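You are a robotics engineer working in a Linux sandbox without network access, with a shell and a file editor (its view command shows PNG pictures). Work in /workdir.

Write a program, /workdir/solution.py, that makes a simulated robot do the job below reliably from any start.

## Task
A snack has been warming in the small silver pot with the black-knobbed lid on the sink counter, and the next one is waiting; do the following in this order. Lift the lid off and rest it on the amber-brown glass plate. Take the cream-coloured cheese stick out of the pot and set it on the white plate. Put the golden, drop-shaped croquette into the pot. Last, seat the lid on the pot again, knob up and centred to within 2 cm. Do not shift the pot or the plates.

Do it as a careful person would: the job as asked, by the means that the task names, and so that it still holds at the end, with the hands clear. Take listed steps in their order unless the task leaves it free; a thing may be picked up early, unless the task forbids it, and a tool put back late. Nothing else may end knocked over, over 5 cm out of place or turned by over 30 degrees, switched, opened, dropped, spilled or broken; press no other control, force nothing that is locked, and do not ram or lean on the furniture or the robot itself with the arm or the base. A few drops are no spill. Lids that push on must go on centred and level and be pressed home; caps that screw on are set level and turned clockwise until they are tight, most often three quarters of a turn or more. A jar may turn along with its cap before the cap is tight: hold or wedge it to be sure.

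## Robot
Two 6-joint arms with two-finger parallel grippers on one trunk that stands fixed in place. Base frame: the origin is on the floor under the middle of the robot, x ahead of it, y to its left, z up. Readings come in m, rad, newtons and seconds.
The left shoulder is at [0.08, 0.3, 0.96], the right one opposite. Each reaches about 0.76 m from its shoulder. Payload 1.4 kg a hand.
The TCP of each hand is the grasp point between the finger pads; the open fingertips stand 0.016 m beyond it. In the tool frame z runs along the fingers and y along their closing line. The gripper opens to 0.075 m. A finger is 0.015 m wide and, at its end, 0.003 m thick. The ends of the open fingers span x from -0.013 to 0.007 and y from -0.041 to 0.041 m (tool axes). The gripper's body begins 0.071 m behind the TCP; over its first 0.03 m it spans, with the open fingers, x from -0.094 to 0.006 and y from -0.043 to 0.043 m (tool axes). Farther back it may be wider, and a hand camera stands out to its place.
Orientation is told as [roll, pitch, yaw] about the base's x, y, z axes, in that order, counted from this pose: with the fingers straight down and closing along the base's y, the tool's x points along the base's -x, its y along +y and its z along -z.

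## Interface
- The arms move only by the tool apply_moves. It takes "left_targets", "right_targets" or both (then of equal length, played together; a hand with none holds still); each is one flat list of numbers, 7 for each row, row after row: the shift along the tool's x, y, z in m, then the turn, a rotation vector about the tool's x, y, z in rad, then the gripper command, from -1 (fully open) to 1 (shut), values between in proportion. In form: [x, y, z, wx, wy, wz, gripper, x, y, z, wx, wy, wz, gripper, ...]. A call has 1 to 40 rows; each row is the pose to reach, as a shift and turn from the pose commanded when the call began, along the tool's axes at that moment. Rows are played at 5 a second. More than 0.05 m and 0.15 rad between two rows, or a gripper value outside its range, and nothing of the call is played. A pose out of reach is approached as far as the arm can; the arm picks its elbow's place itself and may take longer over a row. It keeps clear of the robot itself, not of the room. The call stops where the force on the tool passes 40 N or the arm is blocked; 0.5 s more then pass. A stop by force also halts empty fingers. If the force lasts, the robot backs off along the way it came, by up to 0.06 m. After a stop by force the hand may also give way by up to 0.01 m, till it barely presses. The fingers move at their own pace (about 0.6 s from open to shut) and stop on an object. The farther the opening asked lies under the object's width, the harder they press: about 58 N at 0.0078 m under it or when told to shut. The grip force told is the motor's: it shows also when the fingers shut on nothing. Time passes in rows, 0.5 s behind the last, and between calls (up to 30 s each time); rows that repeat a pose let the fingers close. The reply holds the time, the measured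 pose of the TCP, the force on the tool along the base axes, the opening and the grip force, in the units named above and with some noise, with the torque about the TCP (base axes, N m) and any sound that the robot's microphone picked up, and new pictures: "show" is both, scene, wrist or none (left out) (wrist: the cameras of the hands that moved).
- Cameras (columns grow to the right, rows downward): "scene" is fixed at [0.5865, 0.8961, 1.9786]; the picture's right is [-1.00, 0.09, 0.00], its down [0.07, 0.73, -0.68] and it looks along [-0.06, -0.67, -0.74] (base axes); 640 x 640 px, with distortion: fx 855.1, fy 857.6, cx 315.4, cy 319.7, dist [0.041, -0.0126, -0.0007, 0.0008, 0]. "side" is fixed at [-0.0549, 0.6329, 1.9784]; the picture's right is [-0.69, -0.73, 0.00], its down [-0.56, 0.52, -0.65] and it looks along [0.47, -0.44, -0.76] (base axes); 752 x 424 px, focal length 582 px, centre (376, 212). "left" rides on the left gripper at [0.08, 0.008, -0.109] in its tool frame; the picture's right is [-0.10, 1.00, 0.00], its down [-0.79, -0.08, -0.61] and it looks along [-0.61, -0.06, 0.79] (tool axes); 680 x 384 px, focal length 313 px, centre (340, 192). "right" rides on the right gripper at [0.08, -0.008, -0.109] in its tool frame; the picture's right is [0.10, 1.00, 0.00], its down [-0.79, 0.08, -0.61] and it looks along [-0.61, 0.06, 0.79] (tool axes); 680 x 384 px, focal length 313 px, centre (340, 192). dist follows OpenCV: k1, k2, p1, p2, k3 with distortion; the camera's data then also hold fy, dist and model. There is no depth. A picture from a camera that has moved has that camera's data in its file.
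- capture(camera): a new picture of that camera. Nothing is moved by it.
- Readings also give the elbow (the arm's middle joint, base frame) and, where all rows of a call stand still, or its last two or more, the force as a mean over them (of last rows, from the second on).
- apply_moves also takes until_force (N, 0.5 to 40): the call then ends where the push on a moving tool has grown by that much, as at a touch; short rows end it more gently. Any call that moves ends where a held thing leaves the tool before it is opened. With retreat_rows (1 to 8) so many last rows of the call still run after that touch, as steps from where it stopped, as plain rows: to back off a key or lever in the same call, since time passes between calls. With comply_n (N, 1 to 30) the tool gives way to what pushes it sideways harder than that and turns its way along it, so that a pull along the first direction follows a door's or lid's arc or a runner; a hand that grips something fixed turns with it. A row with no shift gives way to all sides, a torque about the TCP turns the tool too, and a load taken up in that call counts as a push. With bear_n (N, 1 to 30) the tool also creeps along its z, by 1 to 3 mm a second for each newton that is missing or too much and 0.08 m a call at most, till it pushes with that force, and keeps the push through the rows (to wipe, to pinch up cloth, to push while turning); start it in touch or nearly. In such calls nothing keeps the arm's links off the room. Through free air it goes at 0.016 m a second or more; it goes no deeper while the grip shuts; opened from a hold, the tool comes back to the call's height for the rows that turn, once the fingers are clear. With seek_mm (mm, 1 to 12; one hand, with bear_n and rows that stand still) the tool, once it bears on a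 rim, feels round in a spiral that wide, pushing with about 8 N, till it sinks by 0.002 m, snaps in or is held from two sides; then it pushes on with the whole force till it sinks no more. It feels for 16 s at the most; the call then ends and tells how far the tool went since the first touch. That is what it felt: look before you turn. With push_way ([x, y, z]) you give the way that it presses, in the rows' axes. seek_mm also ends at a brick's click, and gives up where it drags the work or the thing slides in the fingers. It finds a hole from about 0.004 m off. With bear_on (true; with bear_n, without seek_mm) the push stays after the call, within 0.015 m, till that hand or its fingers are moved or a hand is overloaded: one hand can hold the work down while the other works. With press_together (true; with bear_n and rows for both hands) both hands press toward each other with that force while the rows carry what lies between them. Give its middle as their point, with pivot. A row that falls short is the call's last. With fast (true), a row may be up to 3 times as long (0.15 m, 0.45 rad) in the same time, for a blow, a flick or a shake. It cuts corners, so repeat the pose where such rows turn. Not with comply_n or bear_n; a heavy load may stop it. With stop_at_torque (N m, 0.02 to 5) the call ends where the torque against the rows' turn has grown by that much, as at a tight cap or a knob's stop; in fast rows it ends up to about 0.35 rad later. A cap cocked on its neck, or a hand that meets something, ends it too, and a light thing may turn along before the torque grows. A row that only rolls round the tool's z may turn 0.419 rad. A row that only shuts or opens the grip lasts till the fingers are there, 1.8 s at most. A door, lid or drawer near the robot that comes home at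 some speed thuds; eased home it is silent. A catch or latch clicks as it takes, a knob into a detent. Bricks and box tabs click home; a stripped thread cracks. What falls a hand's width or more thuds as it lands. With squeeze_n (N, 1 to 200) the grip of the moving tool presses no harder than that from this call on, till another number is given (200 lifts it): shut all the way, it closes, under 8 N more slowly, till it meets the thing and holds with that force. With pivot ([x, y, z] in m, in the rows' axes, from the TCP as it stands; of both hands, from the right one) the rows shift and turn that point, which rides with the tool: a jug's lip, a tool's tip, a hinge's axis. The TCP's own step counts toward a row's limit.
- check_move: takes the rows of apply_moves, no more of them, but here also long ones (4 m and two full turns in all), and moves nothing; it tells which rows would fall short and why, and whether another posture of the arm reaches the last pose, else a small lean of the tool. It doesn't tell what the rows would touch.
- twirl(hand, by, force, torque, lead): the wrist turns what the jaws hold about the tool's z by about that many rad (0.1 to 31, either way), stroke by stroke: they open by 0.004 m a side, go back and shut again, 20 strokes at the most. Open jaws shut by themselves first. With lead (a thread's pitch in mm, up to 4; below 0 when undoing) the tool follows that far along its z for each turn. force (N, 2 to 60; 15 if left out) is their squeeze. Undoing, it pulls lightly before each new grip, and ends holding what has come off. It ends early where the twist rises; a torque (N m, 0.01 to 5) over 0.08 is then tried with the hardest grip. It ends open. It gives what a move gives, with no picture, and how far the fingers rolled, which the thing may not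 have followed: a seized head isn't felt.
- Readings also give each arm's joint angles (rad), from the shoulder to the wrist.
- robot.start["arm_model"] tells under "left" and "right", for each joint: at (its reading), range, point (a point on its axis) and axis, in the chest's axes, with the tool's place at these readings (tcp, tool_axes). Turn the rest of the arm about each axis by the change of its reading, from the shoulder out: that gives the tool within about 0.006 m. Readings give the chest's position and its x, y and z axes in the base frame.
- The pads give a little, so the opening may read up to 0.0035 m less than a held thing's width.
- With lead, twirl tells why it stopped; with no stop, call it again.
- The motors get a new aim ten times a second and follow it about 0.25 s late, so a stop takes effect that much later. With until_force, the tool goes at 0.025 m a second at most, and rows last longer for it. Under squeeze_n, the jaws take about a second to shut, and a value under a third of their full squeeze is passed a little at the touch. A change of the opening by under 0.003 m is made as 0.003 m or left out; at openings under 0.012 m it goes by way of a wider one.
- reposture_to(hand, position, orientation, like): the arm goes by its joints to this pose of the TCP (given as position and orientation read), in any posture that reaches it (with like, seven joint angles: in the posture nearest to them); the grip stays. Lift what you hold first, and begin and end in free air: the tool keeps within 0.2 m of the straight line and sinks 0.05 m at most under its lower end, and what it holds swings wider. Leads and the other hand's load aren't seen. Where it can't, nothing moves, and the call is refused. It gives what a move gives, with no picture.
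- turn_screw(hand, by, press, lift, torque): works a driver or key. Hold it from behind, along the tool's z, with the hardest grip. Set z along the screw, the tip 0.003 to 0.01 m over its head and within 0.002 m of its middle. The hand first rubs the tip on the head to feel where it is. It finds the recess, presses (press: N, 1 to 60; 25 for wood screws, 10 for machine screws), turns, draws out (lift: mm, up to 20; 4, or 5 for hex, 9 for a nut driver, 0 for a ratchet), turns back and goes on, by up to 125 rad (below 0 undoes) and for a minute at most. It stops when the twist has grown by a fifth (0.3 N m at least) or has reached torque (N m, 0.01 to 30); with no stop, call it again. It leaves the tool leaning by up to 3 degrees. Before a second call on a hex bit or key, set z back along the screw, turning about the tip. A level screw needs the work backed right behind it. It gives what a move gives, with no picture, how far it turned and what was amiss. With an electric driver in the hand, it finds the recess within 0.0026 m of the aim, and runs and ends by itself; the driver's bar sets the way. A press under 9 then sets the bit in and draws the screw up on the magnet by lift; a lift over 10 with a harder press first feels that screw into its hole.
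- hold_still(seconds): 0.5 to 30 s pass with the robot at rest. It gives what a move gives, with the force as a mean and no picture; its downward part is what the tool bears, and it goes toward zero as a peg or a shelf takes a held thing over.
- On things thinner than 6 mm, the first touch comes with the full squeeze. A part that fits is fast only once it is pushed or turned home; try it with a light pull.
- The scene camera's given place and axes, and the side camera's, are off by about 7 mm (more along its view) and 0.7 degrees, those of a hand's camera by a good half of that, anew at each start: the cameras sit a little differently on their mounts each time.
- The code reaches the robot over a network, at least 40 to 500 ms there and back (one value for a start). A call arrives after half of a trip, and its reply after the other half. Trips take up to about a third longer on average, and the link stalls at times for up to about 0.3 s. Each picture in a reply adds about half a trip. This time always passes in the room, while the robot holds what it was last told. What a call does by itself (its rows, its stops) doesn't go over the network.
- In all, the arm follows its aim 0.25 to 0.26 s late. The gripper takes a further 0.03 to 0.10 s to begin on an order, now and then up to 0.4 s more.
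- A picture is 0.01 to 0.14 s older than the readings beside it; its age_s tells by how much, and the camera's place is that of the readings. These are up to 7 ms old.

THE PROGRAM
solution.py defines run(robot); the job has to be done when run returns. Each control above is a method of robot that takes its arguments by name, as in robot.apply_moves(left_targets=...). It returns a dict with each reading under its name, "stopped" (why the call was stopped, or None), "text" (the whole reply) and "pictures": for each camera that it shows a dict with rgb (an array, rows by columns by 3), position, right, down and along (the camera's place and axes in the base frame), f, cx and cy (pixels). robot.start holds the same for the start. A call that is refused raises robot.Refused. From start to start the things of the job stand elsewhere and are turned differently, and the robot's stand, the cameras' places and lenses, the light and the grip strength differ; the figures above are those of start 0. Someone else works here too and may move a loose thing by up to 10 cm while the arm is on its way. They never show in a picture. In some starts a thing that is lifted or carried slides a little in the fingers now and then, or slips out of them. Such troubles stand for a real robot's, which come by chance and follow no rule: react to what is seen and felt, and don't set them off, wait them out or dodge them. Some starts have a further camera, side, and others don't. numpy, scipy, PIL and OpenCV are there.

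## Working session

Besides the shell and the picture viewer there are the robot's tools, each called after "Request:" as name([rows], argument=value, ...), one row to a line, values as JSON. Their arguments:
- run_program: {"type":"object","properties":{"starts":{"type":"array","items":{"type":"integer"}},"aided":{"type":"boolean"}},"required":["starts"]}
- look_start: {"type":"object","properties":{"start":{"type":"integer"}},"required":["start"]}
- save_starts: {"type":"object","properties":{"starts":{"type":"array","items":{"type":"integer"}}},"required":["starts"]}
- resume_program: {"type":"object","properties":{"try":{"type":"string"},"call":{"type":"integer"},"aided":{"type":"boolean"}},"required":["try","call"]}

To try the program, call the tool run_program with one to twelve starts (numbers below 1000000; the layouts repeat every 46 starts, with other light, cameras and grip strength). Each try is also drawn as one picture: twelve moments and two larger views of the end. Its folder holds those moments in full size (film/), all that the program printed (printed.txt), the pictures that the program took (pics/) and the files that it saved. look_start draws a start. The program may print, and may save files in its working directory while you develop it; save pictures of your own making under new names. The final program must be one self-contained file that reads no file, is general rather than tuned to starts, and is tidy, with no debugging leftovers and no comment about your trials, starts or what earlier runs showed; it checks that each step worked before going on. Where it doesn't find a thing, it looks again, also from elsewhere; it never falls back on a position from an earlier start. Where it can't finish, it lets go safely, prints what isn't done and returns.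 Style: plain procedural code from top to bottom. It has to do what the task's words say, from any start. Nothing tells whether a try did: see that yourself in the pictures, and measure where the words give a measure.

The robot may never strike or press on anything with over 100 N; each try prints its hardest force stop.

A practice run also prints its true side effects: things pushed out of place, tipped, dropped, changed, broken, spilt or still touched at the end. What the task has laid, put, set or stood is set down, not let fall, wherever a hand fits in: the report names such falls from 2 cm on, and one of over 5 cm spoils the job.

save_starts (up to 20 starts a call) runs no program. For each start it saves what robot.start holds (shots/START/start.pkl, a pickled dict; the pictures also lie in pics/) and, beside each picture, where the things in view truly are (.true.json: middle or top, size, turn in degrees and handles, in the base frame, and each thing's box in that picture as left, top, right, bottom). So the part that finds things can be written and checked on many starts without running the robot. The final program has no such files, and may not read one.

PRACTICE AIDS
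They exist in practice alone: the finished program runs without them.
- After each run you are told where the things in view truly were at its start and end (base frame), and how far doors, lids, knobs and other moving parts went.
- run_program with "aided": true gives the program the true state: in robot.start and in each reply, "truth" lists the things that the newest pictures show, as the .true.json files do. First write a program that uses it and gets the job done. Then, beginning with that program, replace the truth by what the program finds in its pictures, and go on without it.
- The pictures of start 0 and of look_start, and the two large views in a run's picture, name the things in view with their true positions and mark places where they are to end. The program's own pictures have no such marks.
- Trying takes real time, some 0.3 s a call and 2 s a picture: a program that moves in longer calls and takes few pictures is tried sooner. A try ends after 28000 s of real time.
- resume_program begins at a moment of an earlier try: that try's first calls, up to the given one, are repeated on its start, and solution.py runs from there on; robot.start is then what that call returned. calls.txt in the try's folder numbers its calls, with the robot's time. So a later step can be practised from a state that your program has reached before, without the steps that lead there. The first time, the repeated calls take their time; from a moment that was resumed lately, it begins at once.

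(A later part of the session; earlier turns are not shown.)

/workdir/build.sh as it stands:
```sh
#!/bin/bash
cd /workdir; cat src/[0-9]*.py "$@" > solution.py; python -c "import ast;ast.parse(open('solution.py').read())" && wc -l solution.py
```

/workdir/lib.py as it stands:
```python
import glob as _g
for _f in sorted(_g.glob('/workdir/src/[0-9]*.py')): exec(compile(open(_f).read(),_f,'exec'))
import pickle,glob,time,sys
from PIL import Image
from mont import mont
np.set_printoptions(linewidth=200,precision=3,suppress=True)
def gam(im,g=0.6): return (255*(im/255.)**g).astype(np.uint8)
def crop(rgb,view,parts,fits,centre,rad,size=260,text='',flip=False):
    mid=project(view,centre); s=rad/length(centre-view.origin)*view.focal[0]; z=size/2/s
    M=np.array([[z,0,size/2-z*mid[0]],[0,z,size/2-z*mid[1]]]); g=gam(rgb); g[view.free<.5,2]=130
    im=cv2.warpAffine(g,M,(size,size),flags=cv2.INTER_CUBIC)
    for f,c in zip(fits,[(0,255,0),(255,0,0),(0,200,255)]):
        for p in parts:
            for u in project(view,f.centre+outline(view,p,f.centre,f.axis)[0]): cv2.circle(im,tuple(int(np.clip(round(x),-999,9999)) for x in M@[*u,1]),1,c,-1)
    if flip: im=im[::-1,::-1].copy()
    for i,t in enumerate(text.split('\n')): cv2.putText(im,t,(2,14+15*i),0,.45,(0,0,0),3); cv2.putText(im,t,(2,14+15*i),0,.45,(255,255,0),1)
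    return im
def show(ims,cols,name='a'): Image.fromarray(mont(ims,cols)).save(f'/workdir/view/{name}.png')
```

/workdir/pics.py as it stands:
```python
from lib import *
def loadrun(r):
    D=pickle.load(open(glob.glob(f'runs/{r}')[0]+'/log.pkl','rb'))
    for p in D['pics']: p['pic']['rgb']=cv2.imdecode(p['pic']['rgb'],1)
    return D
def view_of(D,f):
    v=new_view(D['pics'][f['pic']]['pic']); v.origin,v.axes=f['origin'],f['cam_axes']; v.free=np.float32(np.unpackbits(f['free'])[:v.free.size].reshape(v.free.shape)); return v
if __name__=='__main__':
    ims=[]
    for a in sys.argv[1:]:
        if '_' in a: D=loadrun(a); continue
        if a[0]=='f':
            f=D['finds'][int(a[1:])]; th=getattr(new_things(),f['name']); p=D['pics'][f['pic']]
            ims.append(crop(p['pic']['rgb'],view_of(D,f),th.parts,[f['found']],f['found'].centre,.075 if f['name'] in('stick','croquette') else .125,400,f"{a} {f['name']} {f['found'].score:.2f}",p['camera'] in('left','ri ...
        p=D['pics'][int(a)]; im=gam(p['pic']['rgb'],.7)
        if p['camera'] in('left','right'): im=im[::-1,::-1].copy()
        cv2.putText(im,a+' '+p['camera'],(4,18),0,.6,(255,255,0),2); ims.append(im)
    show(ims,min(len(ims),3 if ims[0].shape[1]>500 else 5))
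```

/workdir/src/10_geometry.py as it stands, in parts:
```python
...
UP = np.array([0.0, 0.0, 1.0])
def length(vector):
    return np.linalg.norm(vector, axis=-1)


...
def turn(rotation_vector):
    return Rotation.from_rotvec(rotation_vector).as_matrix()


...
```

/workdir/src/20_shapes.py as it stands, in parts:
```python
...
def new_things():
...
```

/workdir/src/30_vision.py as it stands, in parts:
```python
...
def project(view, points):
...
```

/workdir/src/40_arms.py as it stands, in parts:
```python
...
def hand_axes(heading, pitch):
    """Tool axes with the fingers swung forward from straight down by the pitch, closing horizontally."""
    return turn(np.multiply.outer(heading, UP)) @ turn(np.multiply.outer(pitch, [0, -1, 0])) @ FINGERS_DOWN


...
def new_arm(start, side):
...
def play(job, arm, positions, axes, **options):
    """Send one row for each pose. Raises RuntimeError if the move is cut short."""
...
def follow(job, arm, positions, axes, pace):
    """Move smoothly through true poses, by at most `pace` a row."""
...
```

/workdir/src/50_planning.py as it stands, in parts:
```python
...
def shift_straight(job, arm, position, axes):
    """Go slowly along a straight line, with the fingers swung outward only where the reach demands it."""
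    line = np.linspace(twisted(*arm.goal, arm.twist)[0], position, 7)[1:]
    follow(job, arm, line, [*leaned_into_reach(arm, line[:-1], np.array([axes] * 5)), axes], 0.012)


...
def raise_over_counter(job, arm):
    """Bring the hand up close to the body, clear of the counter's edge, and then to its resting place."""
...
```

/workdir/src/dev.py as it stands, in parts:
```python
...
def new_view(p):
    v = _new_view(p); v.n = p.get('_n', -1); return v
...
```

View /workdir/view/a.png

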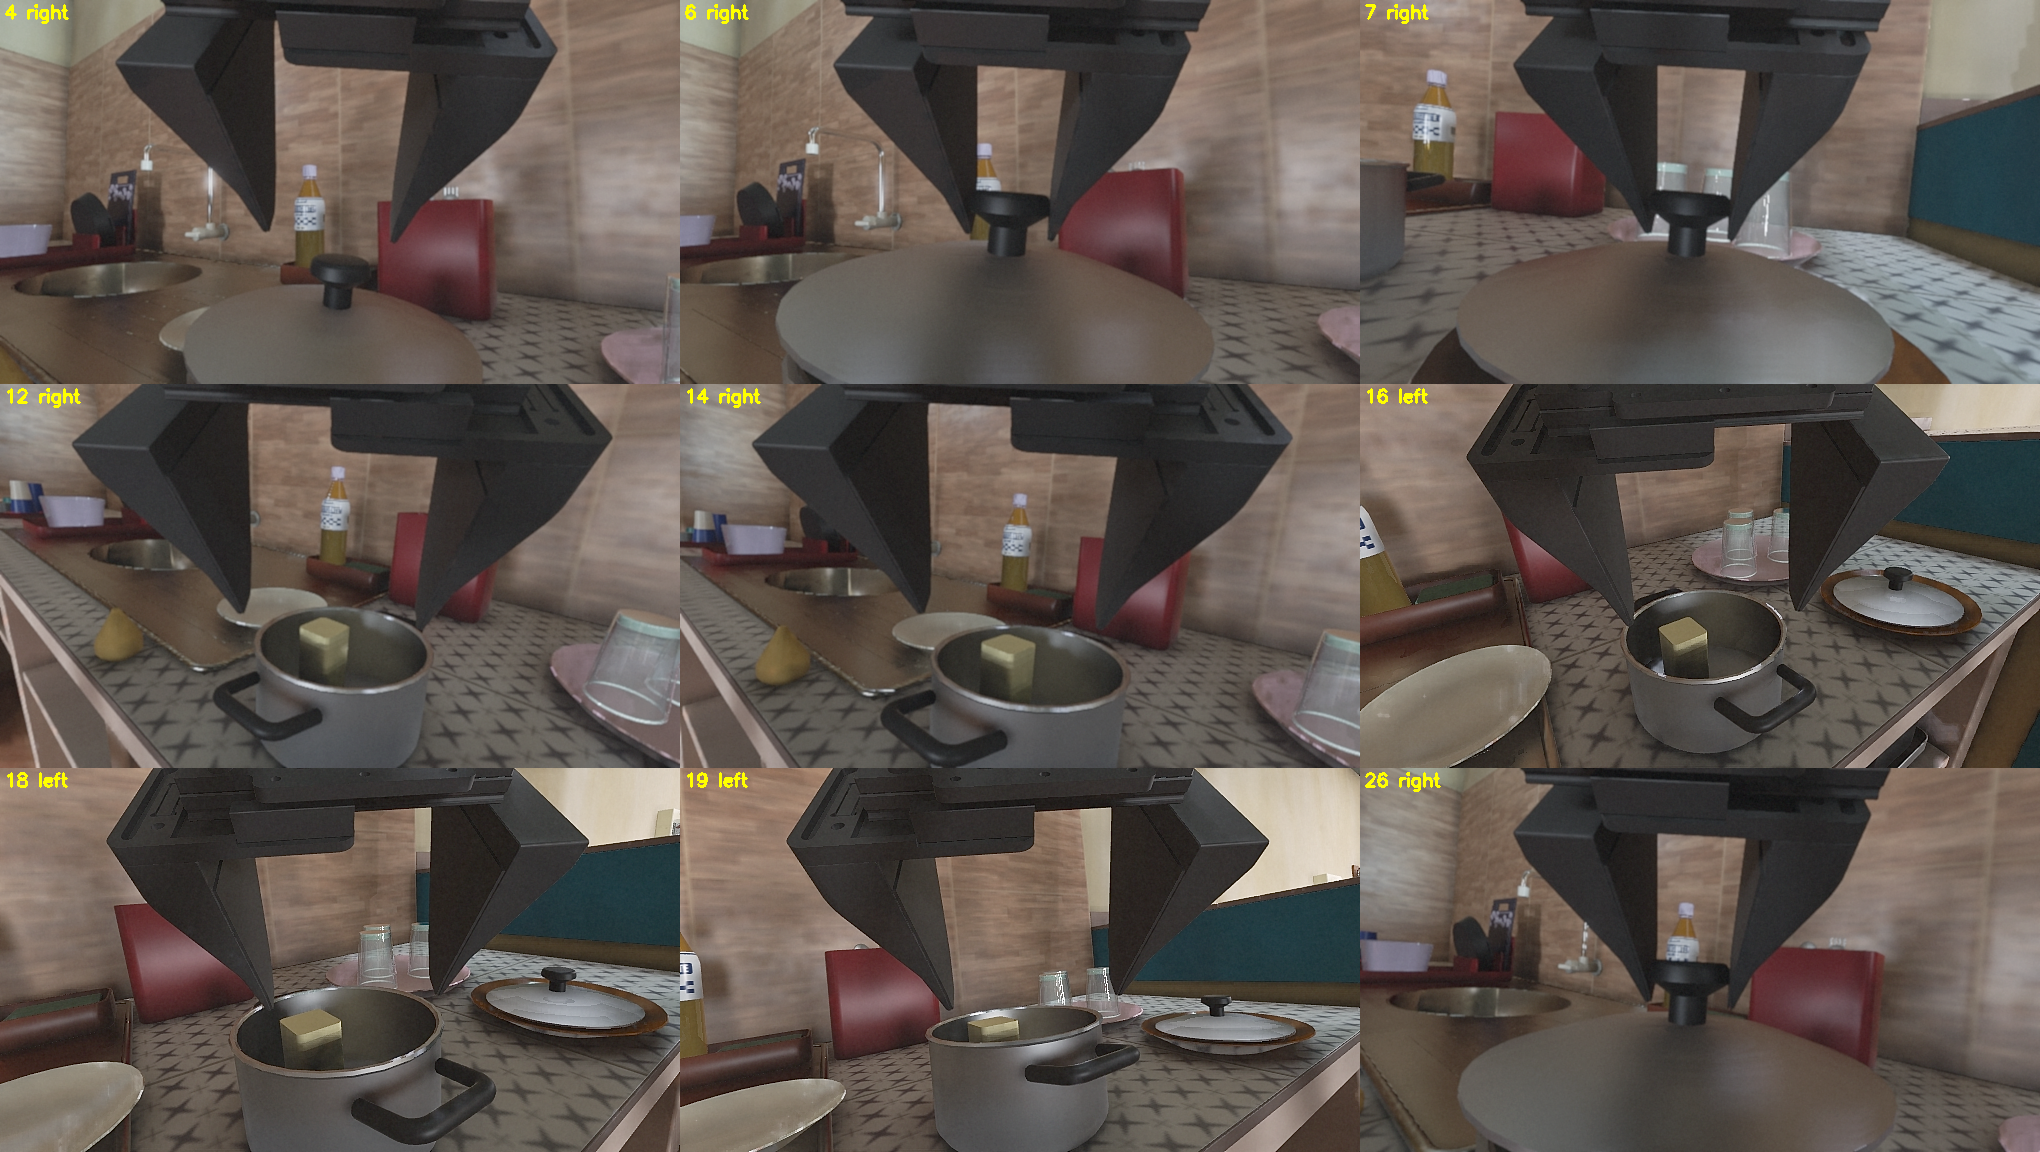

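```bash
cd /workdir && for s in 1 4; do grep -E "settle|shift_straight" runs/006_start$s/log.txt | sed -E 's/ at .* pitch/ pitch/; s/gap.*//' ; echo; done; grep '!!' runs/006_start1/log.txt; grep -E "twist|fingers" runs/006_start[14]/log.txt | cut -c1-110
```

```text
#13 t=32 r pick/shift_straight 8 pitch 48 miss [-2.9 -0.7  3.5] lead [0. 0. 0.] F [-9.7, -5.0, -6.0] 
#14 t=33 r pick/settle 1 pitch 48 miss [0.1 1.2 1.6] lead [ 2.3  0.6 -2.8] F [3.9, 2.1, 2.4] 
#15 t=34 r pick/settle 1 pitch 48 miss [0.6 0.8 0.7] lead [ 2.2 -0.4 -4.1] F [6.6, 3.9, 3.5] 
#16 t=35 r pick/settle 1 pitch 48 miss [ 0.7  0.4 -0.3] lead [ 1.7 -1.  -4.7] F [-1.7, 0.1, -0.2] 
#18 t=37 r pick/shift_straight 2 pitch 47 miss [ 0.9  0.1 -6. ] lead [0. 0. 0.] F [8.4, 4.5, 4.7] 
#19 t=38 r pick/settle 1 pitch 48 miss [-0.1  0.6 -3.6] lead [-0.7 -0.1  4.8] F [6.0, 2.5, 1.7] 
#20 t=39 r pick/settle 1 pitch 48 miss [-0.5 -0.3  2.8] lead [-0.7 -0.6  7.7] F [11.2, 4.5, 4.4] 
#21 t=40 r pick/settle 1 pitch 48 miss [-0.2 -0.9  1.1] lead [-0.3 -0.4  5.5] F [7.3, 3.9, 2.4] 
#22 t=41 r pick/settle 1 pitch 48 miss [-0.1 -1.  -0.1] lead [-0.2  0.3  4.7] F [-0.8, 0.4, -1.6] 
#29 t=52 r place/shift_straight 5 pitch 43 miss [-2.3  1.4 -2.2] lead [0. 0. 0.] F [2.7, 0.2, 1.7] 
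#30 t=53 r place/settle 1 pitch 44 miss [-0.3  0.4 -3.1] lead [ 1.8 -1.1  1.7] F [2.2, 0.7, 0.5] 
#31 t=54 r place/settle 1 pitch 44 miss [-0.3 -0.  -3. ] lead [ 2.1 -1.4  4.2] F [2.5, 0.0, -0.1] 
#32 t=55 r place/settle 1 pitch 44 miss [-0.1  0.2 -1.9] lead [ 2.3 -1.3  6.6] F [5.0, -0.4, -0.7] 
#33 t=56 r place/settle 1 pitch 44 miss [-0.  -0.  -2.1] lead [ 2.4 -1.5  8.1] F [2.4, -0.2, -1.1] 
#34 t=56 r place/settle 1 pitch 44 miss [-0.  -0.1 -0.4] lead [ 2.4 -1.4  9.8] F [3.3, -0.2, -0.3] 
#37 t=61 r place/shift_straight 8 pitch 44 miss [ 3.5  0.8 -1.3] lead [0. 0. 0.] F [4.0, -0.4, 0.8] 
#63 t=98 r pick/shift_straight 8 pitch 51 miss [-3.8  0.6 -0.5] lead [0. 0. 0.] F [-5.9, 1.4, -0.8] 
#64 t=99 r pick/settle 1 pitch 52 miss [-0.6  0.1  1. ] lead [ 3.  -0.5  0.4] F [-5.0, -0.8, -1.6] 
#66 t=101 r pick/shift_straight 2 pitch 52 miss [0.6 0.4 1.4] lead [0. 0. 0.] F [0.6, -0.1, 0.4] 
#67 t=102 r pick/settle 1 pitch 52 miss [0.5 0.1 1.1] lead [-0.4 -0.3 -1.1] F [1.6, 0.8, 1.6] 
#68 t=103 r pick/settle 1 pitch 52 miss [ 0.2 -0.4  0.7] lead [-0.8 -0.4 -2. ] F [3.7, -0.5, 2.6] 

#13 t=33 r pick/shift_straight 8 pitch 48 miss [-3.9 -0.2  3. ] lead [0. 0. 0.] F [-6.6, -3.9, -4.3] 
#14 t=34 r pick/settle 1 pitch 48 miss [ 1.4  0.3 -1. ] lead [ 3.1  0.2 -2.4] F [-8.6, -3.2, -4.7] 
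#15 t=35 r pick/settle 1 pitch 48 miss [ 1.4  0.2 -0.7] lead [ 2.  -0.1 -1.7] F [-1.2, -0.2, -0.1] 
#16 t=36 r pick/settle 1 pitch 48 miss [-0.5 -0.   0.5] lead [ 0.8 -0.2 -1.2] F [1.5, 0.3, 0.4] 
#18 t=39 r pick/shift_straight 2 pitch 48 miss [ 0.6 -0.8 -3.9] lead [0. 0. 0.] F [8.2, 3.2, 3.9] 
#19 t=40 r pick/settle 1 pitch 48 miss [ 0.5 -0.6 -4.1] lead [-0.5  0.6  3.1] F [0.5, -0.9, -0.9] 
#20 t=41 r pick/settle 1 pitch 48 miss [-0.2  0.6 -1.7] lead [-0.9  1.1  6.4] F [-1.9, -2.7, -2.3] 
#21 t=42 r pick/settle 1 pitch 48 miss [-0.1  0.4  0.7] lead [-0.8  0.7  7.8] F [-1.6, -1.7, -1.5] 
#28 t=54 r place/shift_straight 5 pitch 43 miss [-2.6  1.1 -0.5] lead [0. 0. 0.] F [1.0, 0.9, 0.7] 
#29 t=56 r place/settle 1 pitch 43 miss [-1.4  0.7 -0.7] lead [ 2.1 -0.8  0.4] F [3.2, 0.6, 2.2] 
#30 t=57 r place/settle 1 pitch 44 miss [-0.2  0.3 -0.7] lead [ 3.2 -1.4  0.9] F [0.7, 0.0, 0.8] 
#33 t=61 r place/shift_straight 8 pitch 44 miss [ 2.5  0.2 -1.3] lead [0. 0. 0.] F [4.0, 1.1, 1.7] 
#59 t=104 r pick/shift_straight 8 pitch 44 miss [-3.4  0.9  1.2] lead [0. 0. 0.] F [-3.8, -0.6, -0.7] 
#60 t=106 r pick/settle 1 pitch 43 miss [-1.3  0.6 -1.2] lead [ 2.7 -0.7 -0.9] F [-5.6, 0.3, -0.8] 
#61 t=107 r pick/settle 1 pitch 44 miss [ 1.1 -0.2  0.6] lead [ 3.8 -1.2  0.1] F [-3.8, -0.3, -1.1] 
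#62 t=108 r pick/settle 1 pitch 44 miss [ 1.1 -0.5  0.8] lead [ 2.9 -1.1 -0.4] F [-0.8, 0.3, 0.5] 
#63 t=109 r pick/settle 1 pitch 44 miss [ 2.1 -0.5  1.3] lead [ 2.  -0.7 -1. ] F [1.8, 0.8, 2.1] 
#64 t=110 r pick/settle 1 pitch 44 miss [1.7 0.2 1. ] lead [ 0.3 -0.3 -2. ] F [2.8, 0.7, 1.5] 
#66 t=112 r pick/shift_straight 2 pitch 44 miss [ 2.7 -0.8  1.4] lead [0. 0. 0.] F [3.9, -0.1, 0.6] 
#67 t=113 r pick/settle 1 pitch 44 miss [ 1.6 -0.2  0.6] lead [-2.2  0.6 -1.1] F [2.8, 0.8, 0.8] 
#68 t=114 r pick/settle 1 pitch 43 miss [-1.4  0.1 -4.1] lead [-3.5  0.7 -1.6] F [3.5, 0.0, 1.4] 
#69 t=116 r pick/settle 1 pitch 43 miss [-2.  -0.6 -3.6] lead [-2.4  0.6  1.6] F [6.7, 1.1, 1.2] 
#70 t=117 r pick/settle 1 pitch 43 miss [-2.2 -0.2 -3.1] lead [-0.9  1.1  4.5] F [-1.9, -0.7, -1.7] 
#71 t=118 r pick/settle 1 pitch 44 miss [-1.2 -0.5 -0.9] lead [0.9 1.2 7. ] F [0.7, 0.4, -1.2] 

   !! stopped in row 12 (right hand): the held thing left the tool; the commanded pose is now the measured one ['stopped in row 12 (right hand): the held thing left the tool; the commanded pose is now the measured one']
runs/006_start1/log.txt:    find8 pic2 fingers 0.70 [-0.0048  0.0014  0.0036] axis [0. 0. 1.] 0.1s
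runs/006_start1/log.txt:    twist right [ 0.  -1.1 -0. ]
runs/006_start1/log.txt:    find10 pic3 fingers 0.61 [-0.005   0.0015  0.0035] axis [ 0. -0.  1.] 0.1s
runs/006_start1/log.txt:    twist right [ 0.  -1.1 -0. ]
runs/006_start1/log.txt:    find16 pic12 fingers 0.61 [-0.0049  0.0014  0.0036] axis [0. 0. 1.] 0.1s
runs/006_start1/log.txt:    twist right [ 0.  -0.9 -0. ]
runs/006_start1/log.txt:    find18 pic13 fingers 0.59 [-0.0047  0.0014  0.0038] axis [0. 0. 1.] 0.1s
runs/006_start1/log.txt:    find19 pic14 fingers 0.61 [-0.0049  0.0015  0.0034] axis [ 0. -0.  1.] 0.1s
runs/006_start1/log.txt:    find20 pic15 fingers 0.72 [-0.005   0.0015  0.0033] axis [ 0. -0.  1.] 0.1s
runs/006_start1/log.txt:    find21 pic16 fingers 0.63 [ 0.0032 -0.0001 -0.0056] axis [ 0. -0.  1.] 0.1s
runs/006_start1/log.txt:    twist left [-0.  -0.1  0. ]
runs/006_start1/log.txt:    find23 pic17 fingers 0.61 [ 0.003  -0.0001 -0.0055] axis [ 0. -0.  1.] 0.1s
runs/006_start1/log.txt:    find24 pic18 fingers 0.68 [ 0.0031 -0.0001 -0.0055] axis [ 0. -0.  1.] 0.1s
runs/006_start1/log.txt:    find25 pic19 fingers 0.69 [ 0.0032 -0.0001 -0.0056] axis [-0. -0.  1.] 0.1s
runs/006_start1/log.txt:    find26 pic22 fingers 0.61 [-0.0048  0.0014  0.0037] axis [0. 0. 1.] 0.1s
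runs/006_start1/log.txt:    twist right [-0.  -0.7 -0. ]
runs/006_start4/log.txt:    find8 pic2 fingers 0.73 [-0.0007 -0.0025 -0.0031] axis [0. 0. 1.] 0.1s
runs/006_start4/log.txt:    twist right [-0.  0.  0.]
runs/006_start4/log.txt:    find10 pic3 fingers 0.63 [-0.0004 -0.0025 -0.0026] axis [ 0. -0.  1.] 0.1s
runs/006_start4/log.txt:    twist right [-0.  0.  0.]
runs/006_start4/log.txt:    find16 pic12 fingers 0.66 [-0.0006 -0.0024 -0.003 ] axis [ 0. -0.  1.] 0.1s
runs/006_start4/log.txt:    twist right [ 0.   0.2 -0. ]
runs/006_start4/log.txt:    find18 pic13 fingers 0.67 [-0.0006 -0.0024 -0.0029] axis [ 0. -0.  1.] 0.1s
runs/006_start4/log.txt:    find19 pic14 fingers 0.57 [-0.0004 -0.0024 -0.0025] axis [ 0. -0.  1.] 0.1s
runs/006_start4/log.txt:    find20 pic15 fingers 0.61 [-0.0007 -0.0024 -0.0034] axis [-0. -0.  1.] 0.1s
runs/006_start4/log.txt:    find21 pic16 fingers 0.66 [-0.0041 -0.0012 -0.    ] axis [ 0. -0.  1.] 0.1s
runs/006_start4/log.txt:    twist left [-0.  -1.3  0. ]
runs/006_start4/log.txt:    find23 pic17 fingers 0.63 [-0.0039 -0.0012  0.0005] axis [ 0. -0.  1.] 0.1s
runs/006_start4/log.txt:    find24 pic18 fingers 0.69 [-0.004  -0.0012  0.0002] axis [ 0. -0.  1.] 0.1s
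runs/006_start4/log.txt:    find25 pic19 fingers 0.72 [-0.004  -0.0012  0.0003] axis [ 0. -0.  1.] 0.1s
runs/006_start4/log.txt:    find26 pic22 fingers 0.65 [-0.0006 -0.0024 -0.0031] axis [ 0. -0.  1.] 0.1s
runs/006_start4/log.txt:    twist right [ 0.   0.3 -0. ]
```

```bash
cd /workdir && cat > x_servo.py <<'E'
def run(robot):
    job = Record(robot=robot, things=new_things(), arms=[new_arm(robot.start, side) for side in ("left", "right")])
    for arm in job.arms: raise_over_counter(job, arm)
    arm=job.arms[1]; out=[]
    def m(): return str((1000*(arm.reading[0]-arm.goal[0])).round(1)[[0,2]].tolist())
    for P,pitch in (([0.64,-0.3,1.09],0.95),([0.5,-0.3,1.06],0.75)):
      P=np.array(P); A=hand_axes(0.,pitch)
      for back in (-0.05*A[:,2], np.array([-0.015,0,0.02])):
        for mode in ('hold','dither','lead'):
            follow(job,arm,[P+back],[A],0.04); shift_straight(job,arm,P,A); line=[mode,m()]
            for k in range(5):
                c=arm.command
                if mode=='dither' and k==0: play(job,arm,c[0]+np.outer([.012,.012,-.009,-.009,.007,.007,-.005,-.005,.003,.003,0],UP),np.array([c[1]]*11))
                elif mode=='lead' and k<2: play(job,arm,np.array([c[0]+arm.goal[0]-arm.reading[0]]*2),np.array([c[1]]*2))
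                else: play(job,arm,np.array([c[0]]*4),np.array([c[1]]*4))
                line.append(m())
            out.append(' '.join(line))
    open('log.txt','w').write('\n'.join(out)+'\n')
E
./build.sh x_servo.py
```

```text
829 solution.py
```

Request:
run_program(starts=[1,4], aided=true)

```text
start 1: the program ran to its end; ended at 148 s after 88 calls; force stops 0; side effects: none; picture: runs/007_start1/film.png
truly, at the start (base frame, m): small pot lid middle [0.582, -0.037, 1.022], turned -89.0 degrees; side plate middle [0.542, -0.275, 0.932], turned 177.0 degrees; curd cheese stick middle [0.581, -0.013, 0.961], turned -89.0 degrees; side plate middle [0.695, 0.309, 0.934], turned -57.0 degrees; chicken croquette middle [0.489, 0.148, 0.948], turned 137.0 degrees; small pot middle [0.581, -0.033, 0.958], turned 1.0 degrees; steel beaker middle [0.624, -0.208, 0.604], turned -89.0 degrees
truly, at the end (base frame, m): small pot lid middle [0.582, -0.037, 1.022], turned -89.0 degrees; side plate middle [0.542, -0.275, 0.932], turned 177.0 degrees; curd cheese stick middle [0.581, -0.013, 0.961], turned -89.0 degrees; side plate middle [0.695, 0.309, 0.934], turned -57.0 degrees; chicken croquette middle [0.489, 0.148, 0.948], turned 137.0 degrees; small pot middle [0.581, -0.033, 0.958], turned 1.0 degrees; drinking glass middle [0.797, -0.353, 0.97], turned -89.0 degrees; drinking glass middle [0.795, -0.237, 0.97], turned -89.0 degrees; glass tray middle [0.816, -0.294, 0.93], turned -89.0 degrees; drinking glass middle [0.861, -0.294, 0.97], turned -89.0 degrees

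start 4: the program ran to its end; ended at 163 s after 88 calls; force stops 0; side effects: none; picture: runs/007_start4/film.png
truly, at the start (base frame, m): small pot lid middle [0.554, -0.012, 1.022], turned -86.0 degrees; side plate middle [0.542, -0.273, 0.932], turned 122.0 degrees; curd cheese stick middle [0.552, 0.011, 0.961], turned -86.0 degrees; side plate middle [0.653, 0.26, 0.934], turned 100.0 degrees; chicken croquette middle [0.443, 0.172, 0.948], turned 117.0 degrees; small pot middle [0.553, -0.009, 0.958], turned 4.0 degrees; steel beaker middle [0.606, -0.181, 0.604], turned -86.0 degrees
truly, at the end (base frame, m): small pot lid middle [0.554, -0.012, 1.022], turned -86.0 degrees; side plate middle [0.542, -0.273, 0.932], turned 122.0 degrees; curd cheese stick middle [0.552, 0.011, 0.961], turned -86.0 degrees; side plate middle [0.653, 0.26, 0.934], turned 100.0 degrees; chicken croquette middle [0.443, 0.172, 0.948], turned 117.0 degrees; small pot middle [0.553, -0.009, 0.958], turned 4.0 degrees; drinking glass middle [0.786, -0.316, 0.97], turned -86.0 degrees; drinking glass middle [0.778, -0.2, 0.97], turned -86.0 degrees; glass tray middle [0.802, -0.257, 0.93], turned -86.0 degrees; drinking glass middle [0.847, -0.254, 0.97], turned -86.0 degrees
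```

```bash
cd /workdir && cat runs/007_*/log.txt
```

```text
hold [-2.9, 2.5] [-2.9, 2.4] [-2.9, 2.4] [-2.9, 2.4] [-2.9, 2.4] [-2.9, 2.4]
dither [-2.6, 2.7] [-0.2, 0.6] [-0.2, 0.2] [-0.2, 0.2] [-0.2, 0.2] [-0.2, 0.2]
lead [-3.5, 0.9] [0.4, 0.7] [0.4, 0.7] [0.4, 0.7] [0.4, 0.7] [0.4, 0.7]
hold [-3.8, 6.5] [-3.8, 6.6] [-3.8, 6.6] [-3.8, 6.6] [-3.8, 6.6] [-3.8, 6.6]
dither [-3.1, 6.1] [0.7, -0.6] [0.5, -1.4] [0.5, -1.4] [0.5, -1.4] [0.5, -1.4]
lead [-2.8, 9.5] [0.6, -1.3] [0.3, -1.7] [0.3, -1.7] [0.3, -1.7] [0.3, -1.7]
hold [-2.8, 4.1] [-2.4, 4.4] [-2.4, 4.4] [-2.4, 4.4] [-2.4, 4.4] [-2.4, 4.4]
dither [-0.8, 5.6] [-0.9, -1.0] [-0.9, -1.0] [-0.9, -1.0] [-0.9, -1.0] [-0.9, -1.0]
lead [-1.6, 4.7] [-0.1, 0.5] [0.5, -0.3] [0.5, -0.4] [0.5, -0.4] [0.5, -0.4]
hold [-1.7, 4.1] [-1.7, 4.0] [-1.7, 4.0] [-1.7, 4.0] [-1.7, 4.0] [-1.7, 4.0]
dither [-1.5, 5.0] [-0.4, 0.8] [-0.4, 0.8] [-0.4, 0.8] [-0.4, 0.8] [-0.4, 0.8]
lead [-2.2, 5.5] [0.5, 0.3] [0.5, 0.4] [0.5, 0.4] [0.5, 0.4] [0.5, 0.4]
hold [-2.8, 3.2] [-2.8, 3.3] [-2.8, 3.3] [-2.8, 3.3] [-2.8, 3.3] [-2.8, 3.3]
dither [-3.4, 3.1] [-0.9, 2.8] [-0.9, 2.7] [-0.9, 2.7] [-0.9, 2.7] [-0.9, 2.7]
lead [-2.1, 4.1] [0.0, 3.5] [0.8, -5.6] [0.8, -5.6] [0.8, -5.6] [0.8, -5.6]
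hold [-3.0, 4.2] [-2.9, 3.1] [-2.9, 3.1] [-2.9, 3.1] [-2.9, 3.1] [-2.9, 3.1]
dither [-2.4, 2.8] [0.5, -0.2] [0.3, -2.2] [0.3, -2.2] [0.3, -2.2] [0.3, -2.2]
lead [-2.8, 9.2] [1.5, -2.2] [0.4, -5.6] [0.5, -5.9] [0.5, -5.9] [0.5, -5.9]
hold [-1.6, 5.9] [-1.6, 5.9] [-1.6, 5.9] [-1.6, 5.9] [-1.6, 5.9] [-1.6, 5.9]
dither [-3.1, 4.1] [-0.3, 4.0] [-0.3, 4.0] [-0.3, 4.0] [-0.3, 4.0] [-0.3, 4.0]
lead [-1.8, 6.9] [-0.1, 0.1] [0.4, -1.0] [0.4, -1.0] [0.4, -1.0] [0.4, -1.0]
hold [-1.9, 5.2] [-2.0, 5.2] [-2.0, 5.2] [-2.0, 5.2] [-2.0, 5.2] [-2.0, 5.2]
dither [-1.5, 5.9] [0.4, 2.1] [0.4, 2.1] [0.4, 2.1] [0.4, 2.1] [0.4, 2.1]
lead [-1.3, 6.2] [-0.4, -1.1] [0.0, -1.9] [0.0, -1.9] [0.0, -1.9] [0.0, -1.9]
```

```bash
cd /workdir && cat > x_servo.py <<'E'
def run(robot):
    job = Record(robot=robot, things=new_things(), arms=[new_arm(robot.start, side) for side in ("left", "right")])
    for arm in job.arms: raise_over_counter(job, arm)
    arm=job.arms[1]; out={}
    def m(): return (1000*(arm.reading[0]-arm.goal[0])).round(1)
    for P,pitch in (([0.64,-0.3,1.09],0.95),([0.55,-0.25,1.07],0.7)):
      P=np.array(P); A=hand_axes(0.,pitch)
      for back in (-0.05*A[:,2], np.array([-0.015,0,0.02])):
        for mode,gain,shape in (('A',.8,[1]),('B',.9,[1,1,.5]),('C',.6,[1,1,1]),('D',1,[1.3,.6,.6])):
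            follow(job,arm,[P+back],[A],0.04); shift_straight(job,arm,P,A); lead=np.zeros(3); line=[m()[2]]
            for k in range(8):
                miss=arm.goal[0]-arm.reading[0]
                if length(miss*[1,1,.7])<.0012: break
                lead+=gain*miss; play(job,arm,arm.goal[0]+np.outer(shape,lead),np.array([arm.goal[1]]*len(shape))); line.append(m()[2])
            c=arm.command; play(job,arm,np.array([c[0]]*8),np.array([c[1]]*8))
            out.setdefault(mode,[]).append(' '.join('%.0f'%x for x in line)+' => '+str(m().tolist()))
    open('log.txt','w').write('\n'.join(k+' '+' | '.join(v) for k,v in out.items())+'\n')
E
./build.sh x_servo.py
```

```text
828 solution.py
```

Request:
run_program(starts=[4,13,20], aided=true)

```text
start 4: the program ran to its end; ended at 168 s after 91 calls; force stops 0; side effects: none; picture: runs/008_start4/film.png
truly, at the start (base frame, m): small pot lid middle [0.554, -0.012, 1.022], turned -86.0 degrees; side plate middle [0.542, -0.273, 0.932], turned 122.0 degrees; curd cheese stick middle [0.552, 0.011, 0.961], turned -86.0 degrees; side plate middle [0.653, 0.26, 0.934], turned 100.0 degrees; chicken croquette middle [0.443, 0.172, 0.948], turned 117.0 degrees; small pot middle [0.553, -0.009, 0.958], turned 4.0 degrees; steel beaker middle [0.606, -0.181, 0.604], turned -86.0 degrees
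truly, at the end (base frame, m): small pot lid middle [0.554, -0.012, 1.022], turned -86.0 degrees; side plate middle [0.542, -0.273, 0.932], turned 122.0 degrees; curd cheese stick middle [0.552, 0.011, 0.961], turned -86.0 degrees; side plate middle [0.653, 0.26, 0.934], turned 100.0 degrees; chicken croquette middle [0.443, 0.172, 0.948], turned 117.0 degrees; small pot middle [0.553, -0.009, 0.958], turned 4.0 degrees; drinking glass middle [0.778, -0.2, 0.97], turned -86.0 degrees; drinking glass middle [0.786, -0.316, 0.97], turned -86.0 degrees; glass tray middle [0.802, -0.257, 0.93], turned -86.0 degrees; drinking glass middle [0.847, -0.254, 0.97], turned -86.0 degrees

start 13: the program ran to its end; ended at 143 s after 99 calls; force stops 0; side effects: none; picture: runs/008_start13/film.png
truly, at the start (base frame, m): small pot lid middle [0.573, 0.041, 1.022], turned -89.0 degrees; side plate middle [0.561, -0.244, 0.932], turned 108.0 degrees; curd cheese stick middle [0.573, 0.064, 0.961], turned -89.0 degrees; side plate middle [0.673, 0.248, 0.934], turned -175.0 degrees; chicken croquette middle [0.483, 0.28, 0.948], turned -149.0 degrees; small pot middle [0.573, 0.044, 0.958], turned 1.0 degrees
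truly, at the end (base frame, m): small pot lid middle [0.573, 0.041, 1.022], turned -89.0 degrees; side plate middle [0.561, -0.244, 0.932], turned 108.0 degrees; curd cheese stick middle [0.573, 0.064, 0.961], turned -89.0 degrees; side plate middle [0.673, 0.248, 0.934], turned -175.0 degrees; chicken croquette middle [0.483, 0.28, 0.948], turned -149.0 degrees; small pot middle [0.573, 0.044, 0.958], turned 1.0 degrees; drinking glass middle [0.79, -0.274, 0.97], turned -89.0 degrees; drinking glass middle [0.787, -0.158, 0.97], turned -89.0 degrees; glass tray middle [0.809, -0.216, 0.93], turned -89.0 degrees; drinking glass middle [0.854, -0.215, 0.97], turned -89.0 degrees

start 20: the program ran to its end; ended at 139 s after 83 calls; force stops 0; side effects: none; picture: runs/008_start20/film.png
truly, at the start (base frame, m): small pot lid middle [0.598, 0.01, 1.022], turned -90.0 degrees; side plate middle [0.59, -0.27, 0.932], turned -84.0 degrees; curd cheese stick middle [0.597, 0.033, 0.961], turned -90.0 degrees; side plate middle [0.615, 0.36, 0.934], turned 106.0 degrees; chicken croquette middle [0.502, 0.155, 0.948], turned -14.0 degrees; small pot middle [0.598, 0.013, 0.958], turned 0.0 degrees; steel beaker middle [0.638, -0.162, 0.604], turned -90.0 degrees; drinking glass middle [0.808, -0.31, 0.97], turned -90.0 degrees; enamel pot middle [0.638, -0.167, 0.56], turned -85.0 degrees; drinking glass middle [0.808, -0.194, 0.97], turned -90.0 degrees; glass tray middle [0.828, -0.252, 0.93], turned -90.0 degrees
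truly, at the end (base frame, m): small pot lid middle [0.598, 0.01, 1.022], turned -90.0 degrees; side plate middle [0.59, -0.27, 0.932], turned -84.0 degrees; curd cheese stick middle [0.597, 0.033, 0.961], turned -90.0 degrees; side plate middle [0.615, 0.36, 0.934], turned 106.0 degrees; chicken croquette middle [0.502, 0.155, 0.948], turned -14.0 degrees; small pot middle [0.598, 0.013, 0.958], turned 0.0 degrees; drinking glass middle [0.808, -0.194, 0.97], turned -90.0 degrees; drinking glass middle [0.808, -0.31, 0.97], turned -90.0 degrees; glass tray middle [0.828, -0.252, 0.93], turned -90.0 degrees; drinking glass middle [0.873, -0.252, 0.97], turned -90.0 degrees
```

```bash
cd /workdir && cat runs/008_*/log.txt | sort -s -k1,1
```

```text
A 5 1 => [0.0, -0.7, 0.7] | 5 3 -2 -2 -1 => [0.5, -0.2, -0.9] | 7 1 => [0.1, 0.0, 1.1] | 6 -2 -2 0 0 0 -4 -1 => [-0.5, -0.1, -0.8]
A 1 2 -6 -5 5 0 => [0.0, 0.0, 0.5] | 9 2 -6 -2 2 2 -1 => [0.3, 0.1, -1.2] | 7 1 => [-0.1, 0.5, 1.3] | 6 -0 => [-0.2, 0.5, -0.1]
A 2 2 2 -6 -6 4 1 => [0.1, -0.3, 0.8] | 6 4 -2 -2 -2 => [0.2, 0.1, -1.6] | 6 0 => [0.1, 0.5, -0.2] | 6 1 -0 => [-0.3, -0.3, -0.1]
B 2 2 -0 => [1.0, -0.5, -0.5] | 2 1 => [-0.7, -0.4, 0.6] | 6 -1 => [0.3, 0.6, -1.0] | 7 -2 -2 => [-0.3, 0.2, -1.6]
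B 1 0 => [0.5, 0.0, 0.4] | 9 -1 => [0.2, -0.4, -0.8] | 7 0 => [-0.4, -0.1, 0.5] | 7 -0 => [-0.3, 0.3, -0.6]
B 2 -1 => [-0.4, 0.7, -1.5] | 6 0 => [0.7, 0.6, 0.4] | 7 1 => [-0.2, 0.2, 0.9] | 6 2 -3 -3 1 => [0.7, 0.0, 0.8]
C 4 1 -0 => [-1.0, -0.3, -0.2] | 7 4 2 -4 -4 -4 -2 -1 => [0.1, 0.5, -1.1] | 6 2 2 -0 => [0.7, -0.5, -0.5] | 7 2 -3 -3 0 => [0.8, 0.5, 0.0]
C 2 1 -0 => [-0.8, -0.1, -0.3] | 8 2 2 1 => [0.3, -0.2, 1.3] | 7 4 -0 => [0.0, 0.2, -0.2] | 6 2 1 => [-0.3, 0.4, 1.0]
C 2 2 2 1 => [0.0, 0.1, 1.3] | 7 3 -1 => [-0.1, 0.1, -0.7] | 6 3 1 1 => [-0.2, -0.1, 1.1] | 8 2 0 => [0.7, 0.6, 0.1]
D 5 4 -8 4 -10 11 -9 8 -10 => [0.8, 0.0, -9.8] | 3 -1 => [-0.1, 0.0, -0.8] | 5 0 => [0.7, 0.0, 0.3] | 6 -2 -2 => [0.0, -0.1, -1.6]
D 2 0 => [0.7, -0.3, 0.4] | 7 -2 -1 => [0.6, 0.1, -0.6] | 7 0 => [0.9, 0.1, 0.0] | 6 -1 => [-0.1, 0.3, -1.3]
D 4 -1 => [-0.4, 0.7, -0.9] | 9 -2 -6 3 -2 0 => [0.3, -0.4, 0.1] | 7 -0 => [0.7, 0.1, -0.5] | 8 -8 1 => [0.4, 0.6, 1.0]
```

```bash
cd /workdir
cat > z.py <<'E'
from pics import *
ims=[]
for r in ('006_start1','006_start4','006_start13'):
    D=loadrun(r)
    for i in (12,16,18,19,20):
        p=D['pics'][i]; b=p['truth']['stick']['box']; c=np.array([b[0]+b[2],b[1]+b[3]])/2; z=400/(2.4*(b[2]-b[0]))
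        M=np.array([[z,0,200-z*c[0]],[0,z,200-z*c[1]]]); im=cv2.warpAffine(gam(p['pic']['rgb'],.7),M,(400,400),flags=cv2.INTER_CUBIC)
        v=new_view(p['pic']); X=v.image[b[1]:b[3],b[0]:b[2]].reshape(-1,3); o=np.argsort(X[:,0]+2*X[:,2]); top=np.median(X[o[int(.8*len(o)):]],0); side=np.median(X,0)
        if i!=20: im=im[::-1,::-1].copy()
        cv2.putText(im,str(top.round(2))+str(side.round(2)),(2,15),0,.5,(255,255,0),1); ims.append(im)
show(ims,5)
E
python z.py
```

```text
Traceback (most recent call last):
  File "/workdir/z.py", line 6, in <module>
    p=D['pics'][i]; b=p['truth']['stick']['box']; c=np.array([b[0]+b[2],b[1]+b[3]])/2; z=400/(2.4*(b[2]-b[0]))
                      ~~~~~~~~~~~~~~~~~~~^^^^^^^
KeyError: 'box'
```

View /workdir/view/a.png

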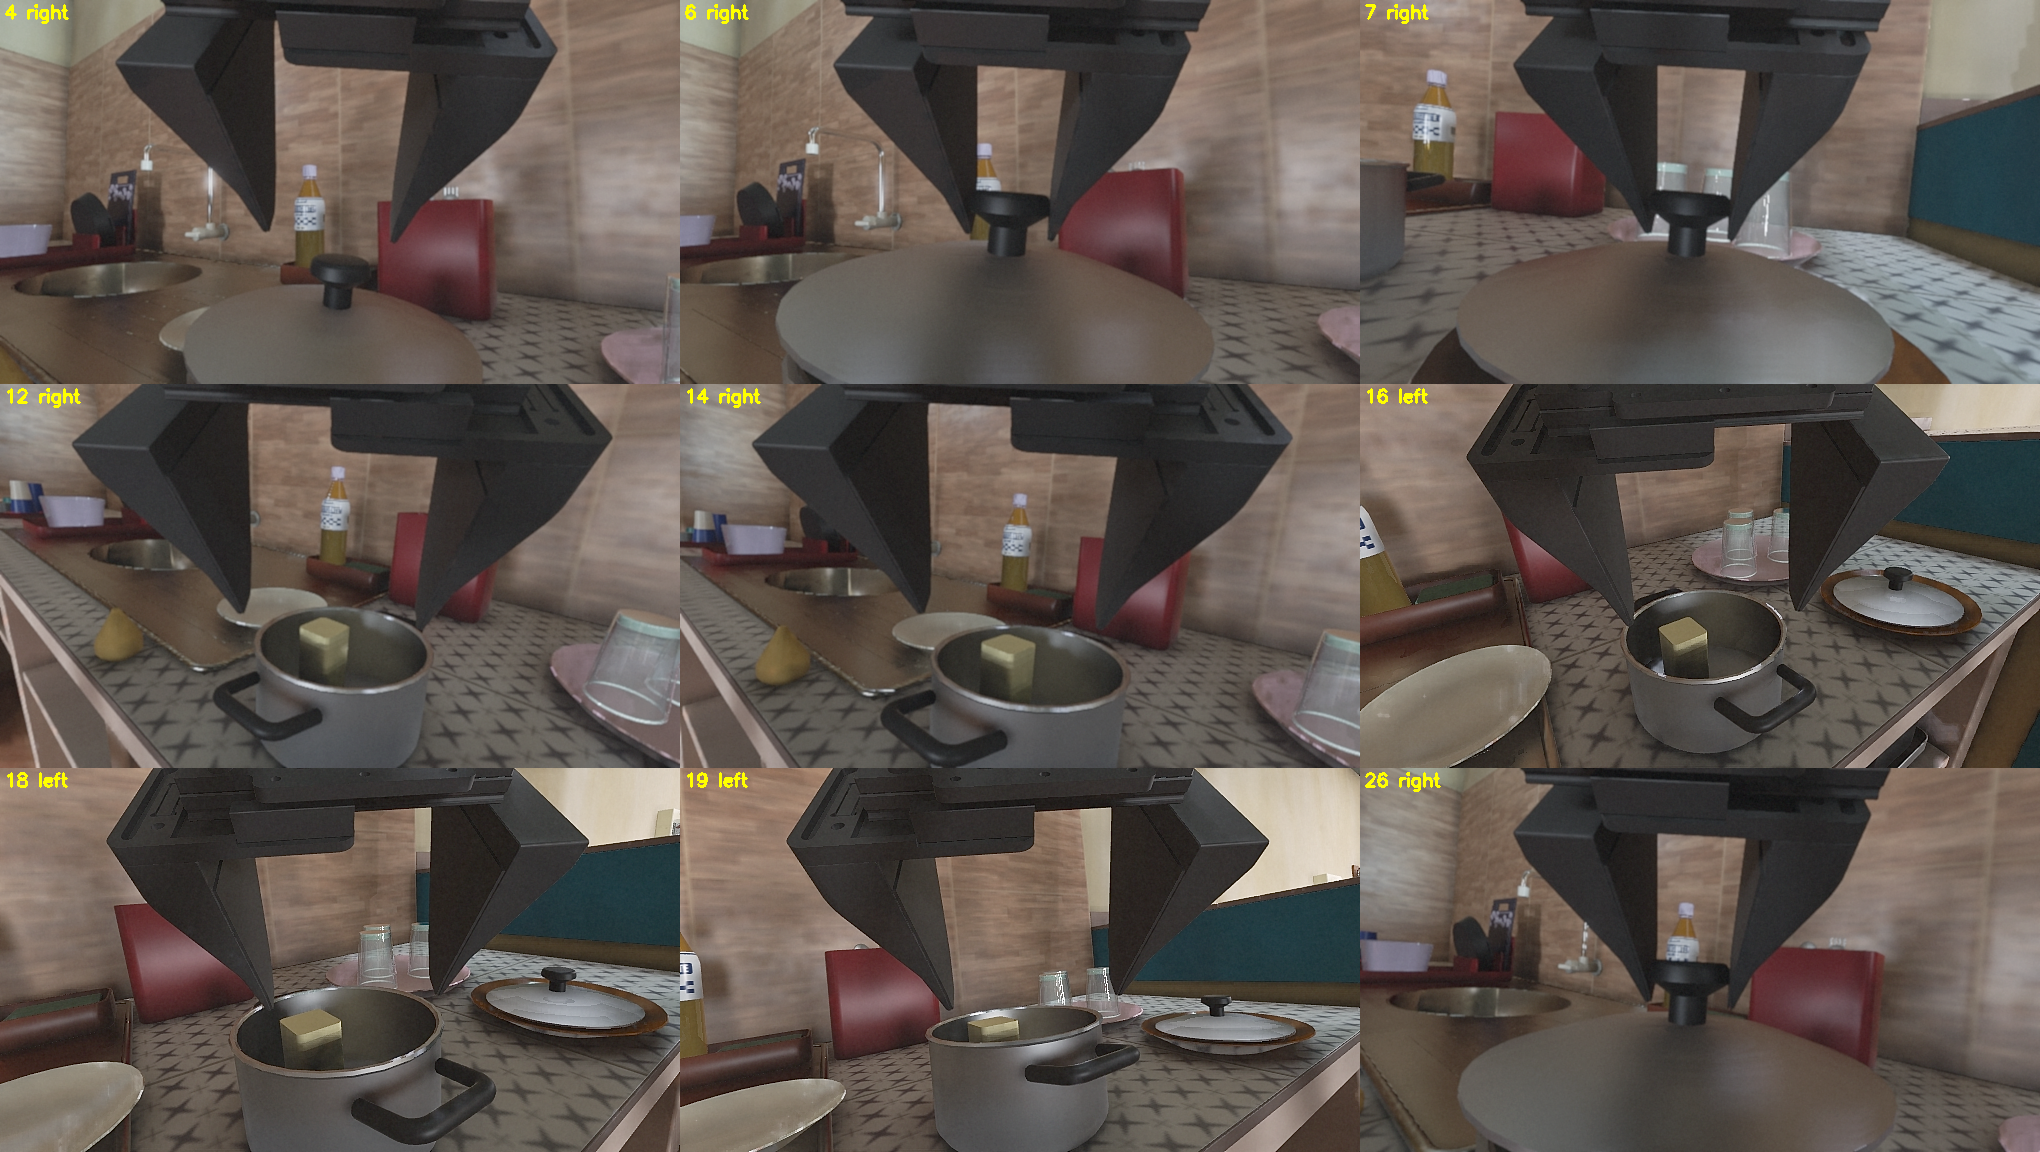

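```bash
cd /workdir && cat > z.py <<'E'
from pics import *
ims=[]
for r in ('006_start1','006_start4','006_start13'):
    D=loadrun(r)
    for i in (12,16,18,19,20):
        p=D['pics'][i]; v=new_view(p['pic']); X=np.array(p['truth']['stick']['centre'])+.028*UP
        if p['arm']: R=p['arm']['reading'][1]; v.axes=v.axes@R@turn(-p['arm']['twist'])@R.T
        c=project(v,X); z=300/(.1*v.focal[0]/length(X-v.origin)); b=np.int32([*(c-60/z),*(c+60/z)])
        M=np.array([[z,0,150-z*c[0]],[0,z,150-z*c[1]]]); im=cv2.warpAffine(gam(p['pic']['rgb'],.7),M,(300,300),flags=cv2.INTER_CUBIC)
        X=v.image[b[1]:b[3],b[0]:b[2]].reshape(-1,3); o=np.argsort(X[:,0]+2*X[:,2]); top=np.median(X[o[int(.8*len(o)):]],0); side=np.median(X,0)
        if i!=20: im=im[::-1,::-1].copy()
        cv2.putText(im,str(top.round(2))+str(side.round(2)),(2,15),0,.42,(255,255,0),1); ims.append(im)
show(ims,5)
E
rm view/a.png; python z.py
```

```text
(no output)
```

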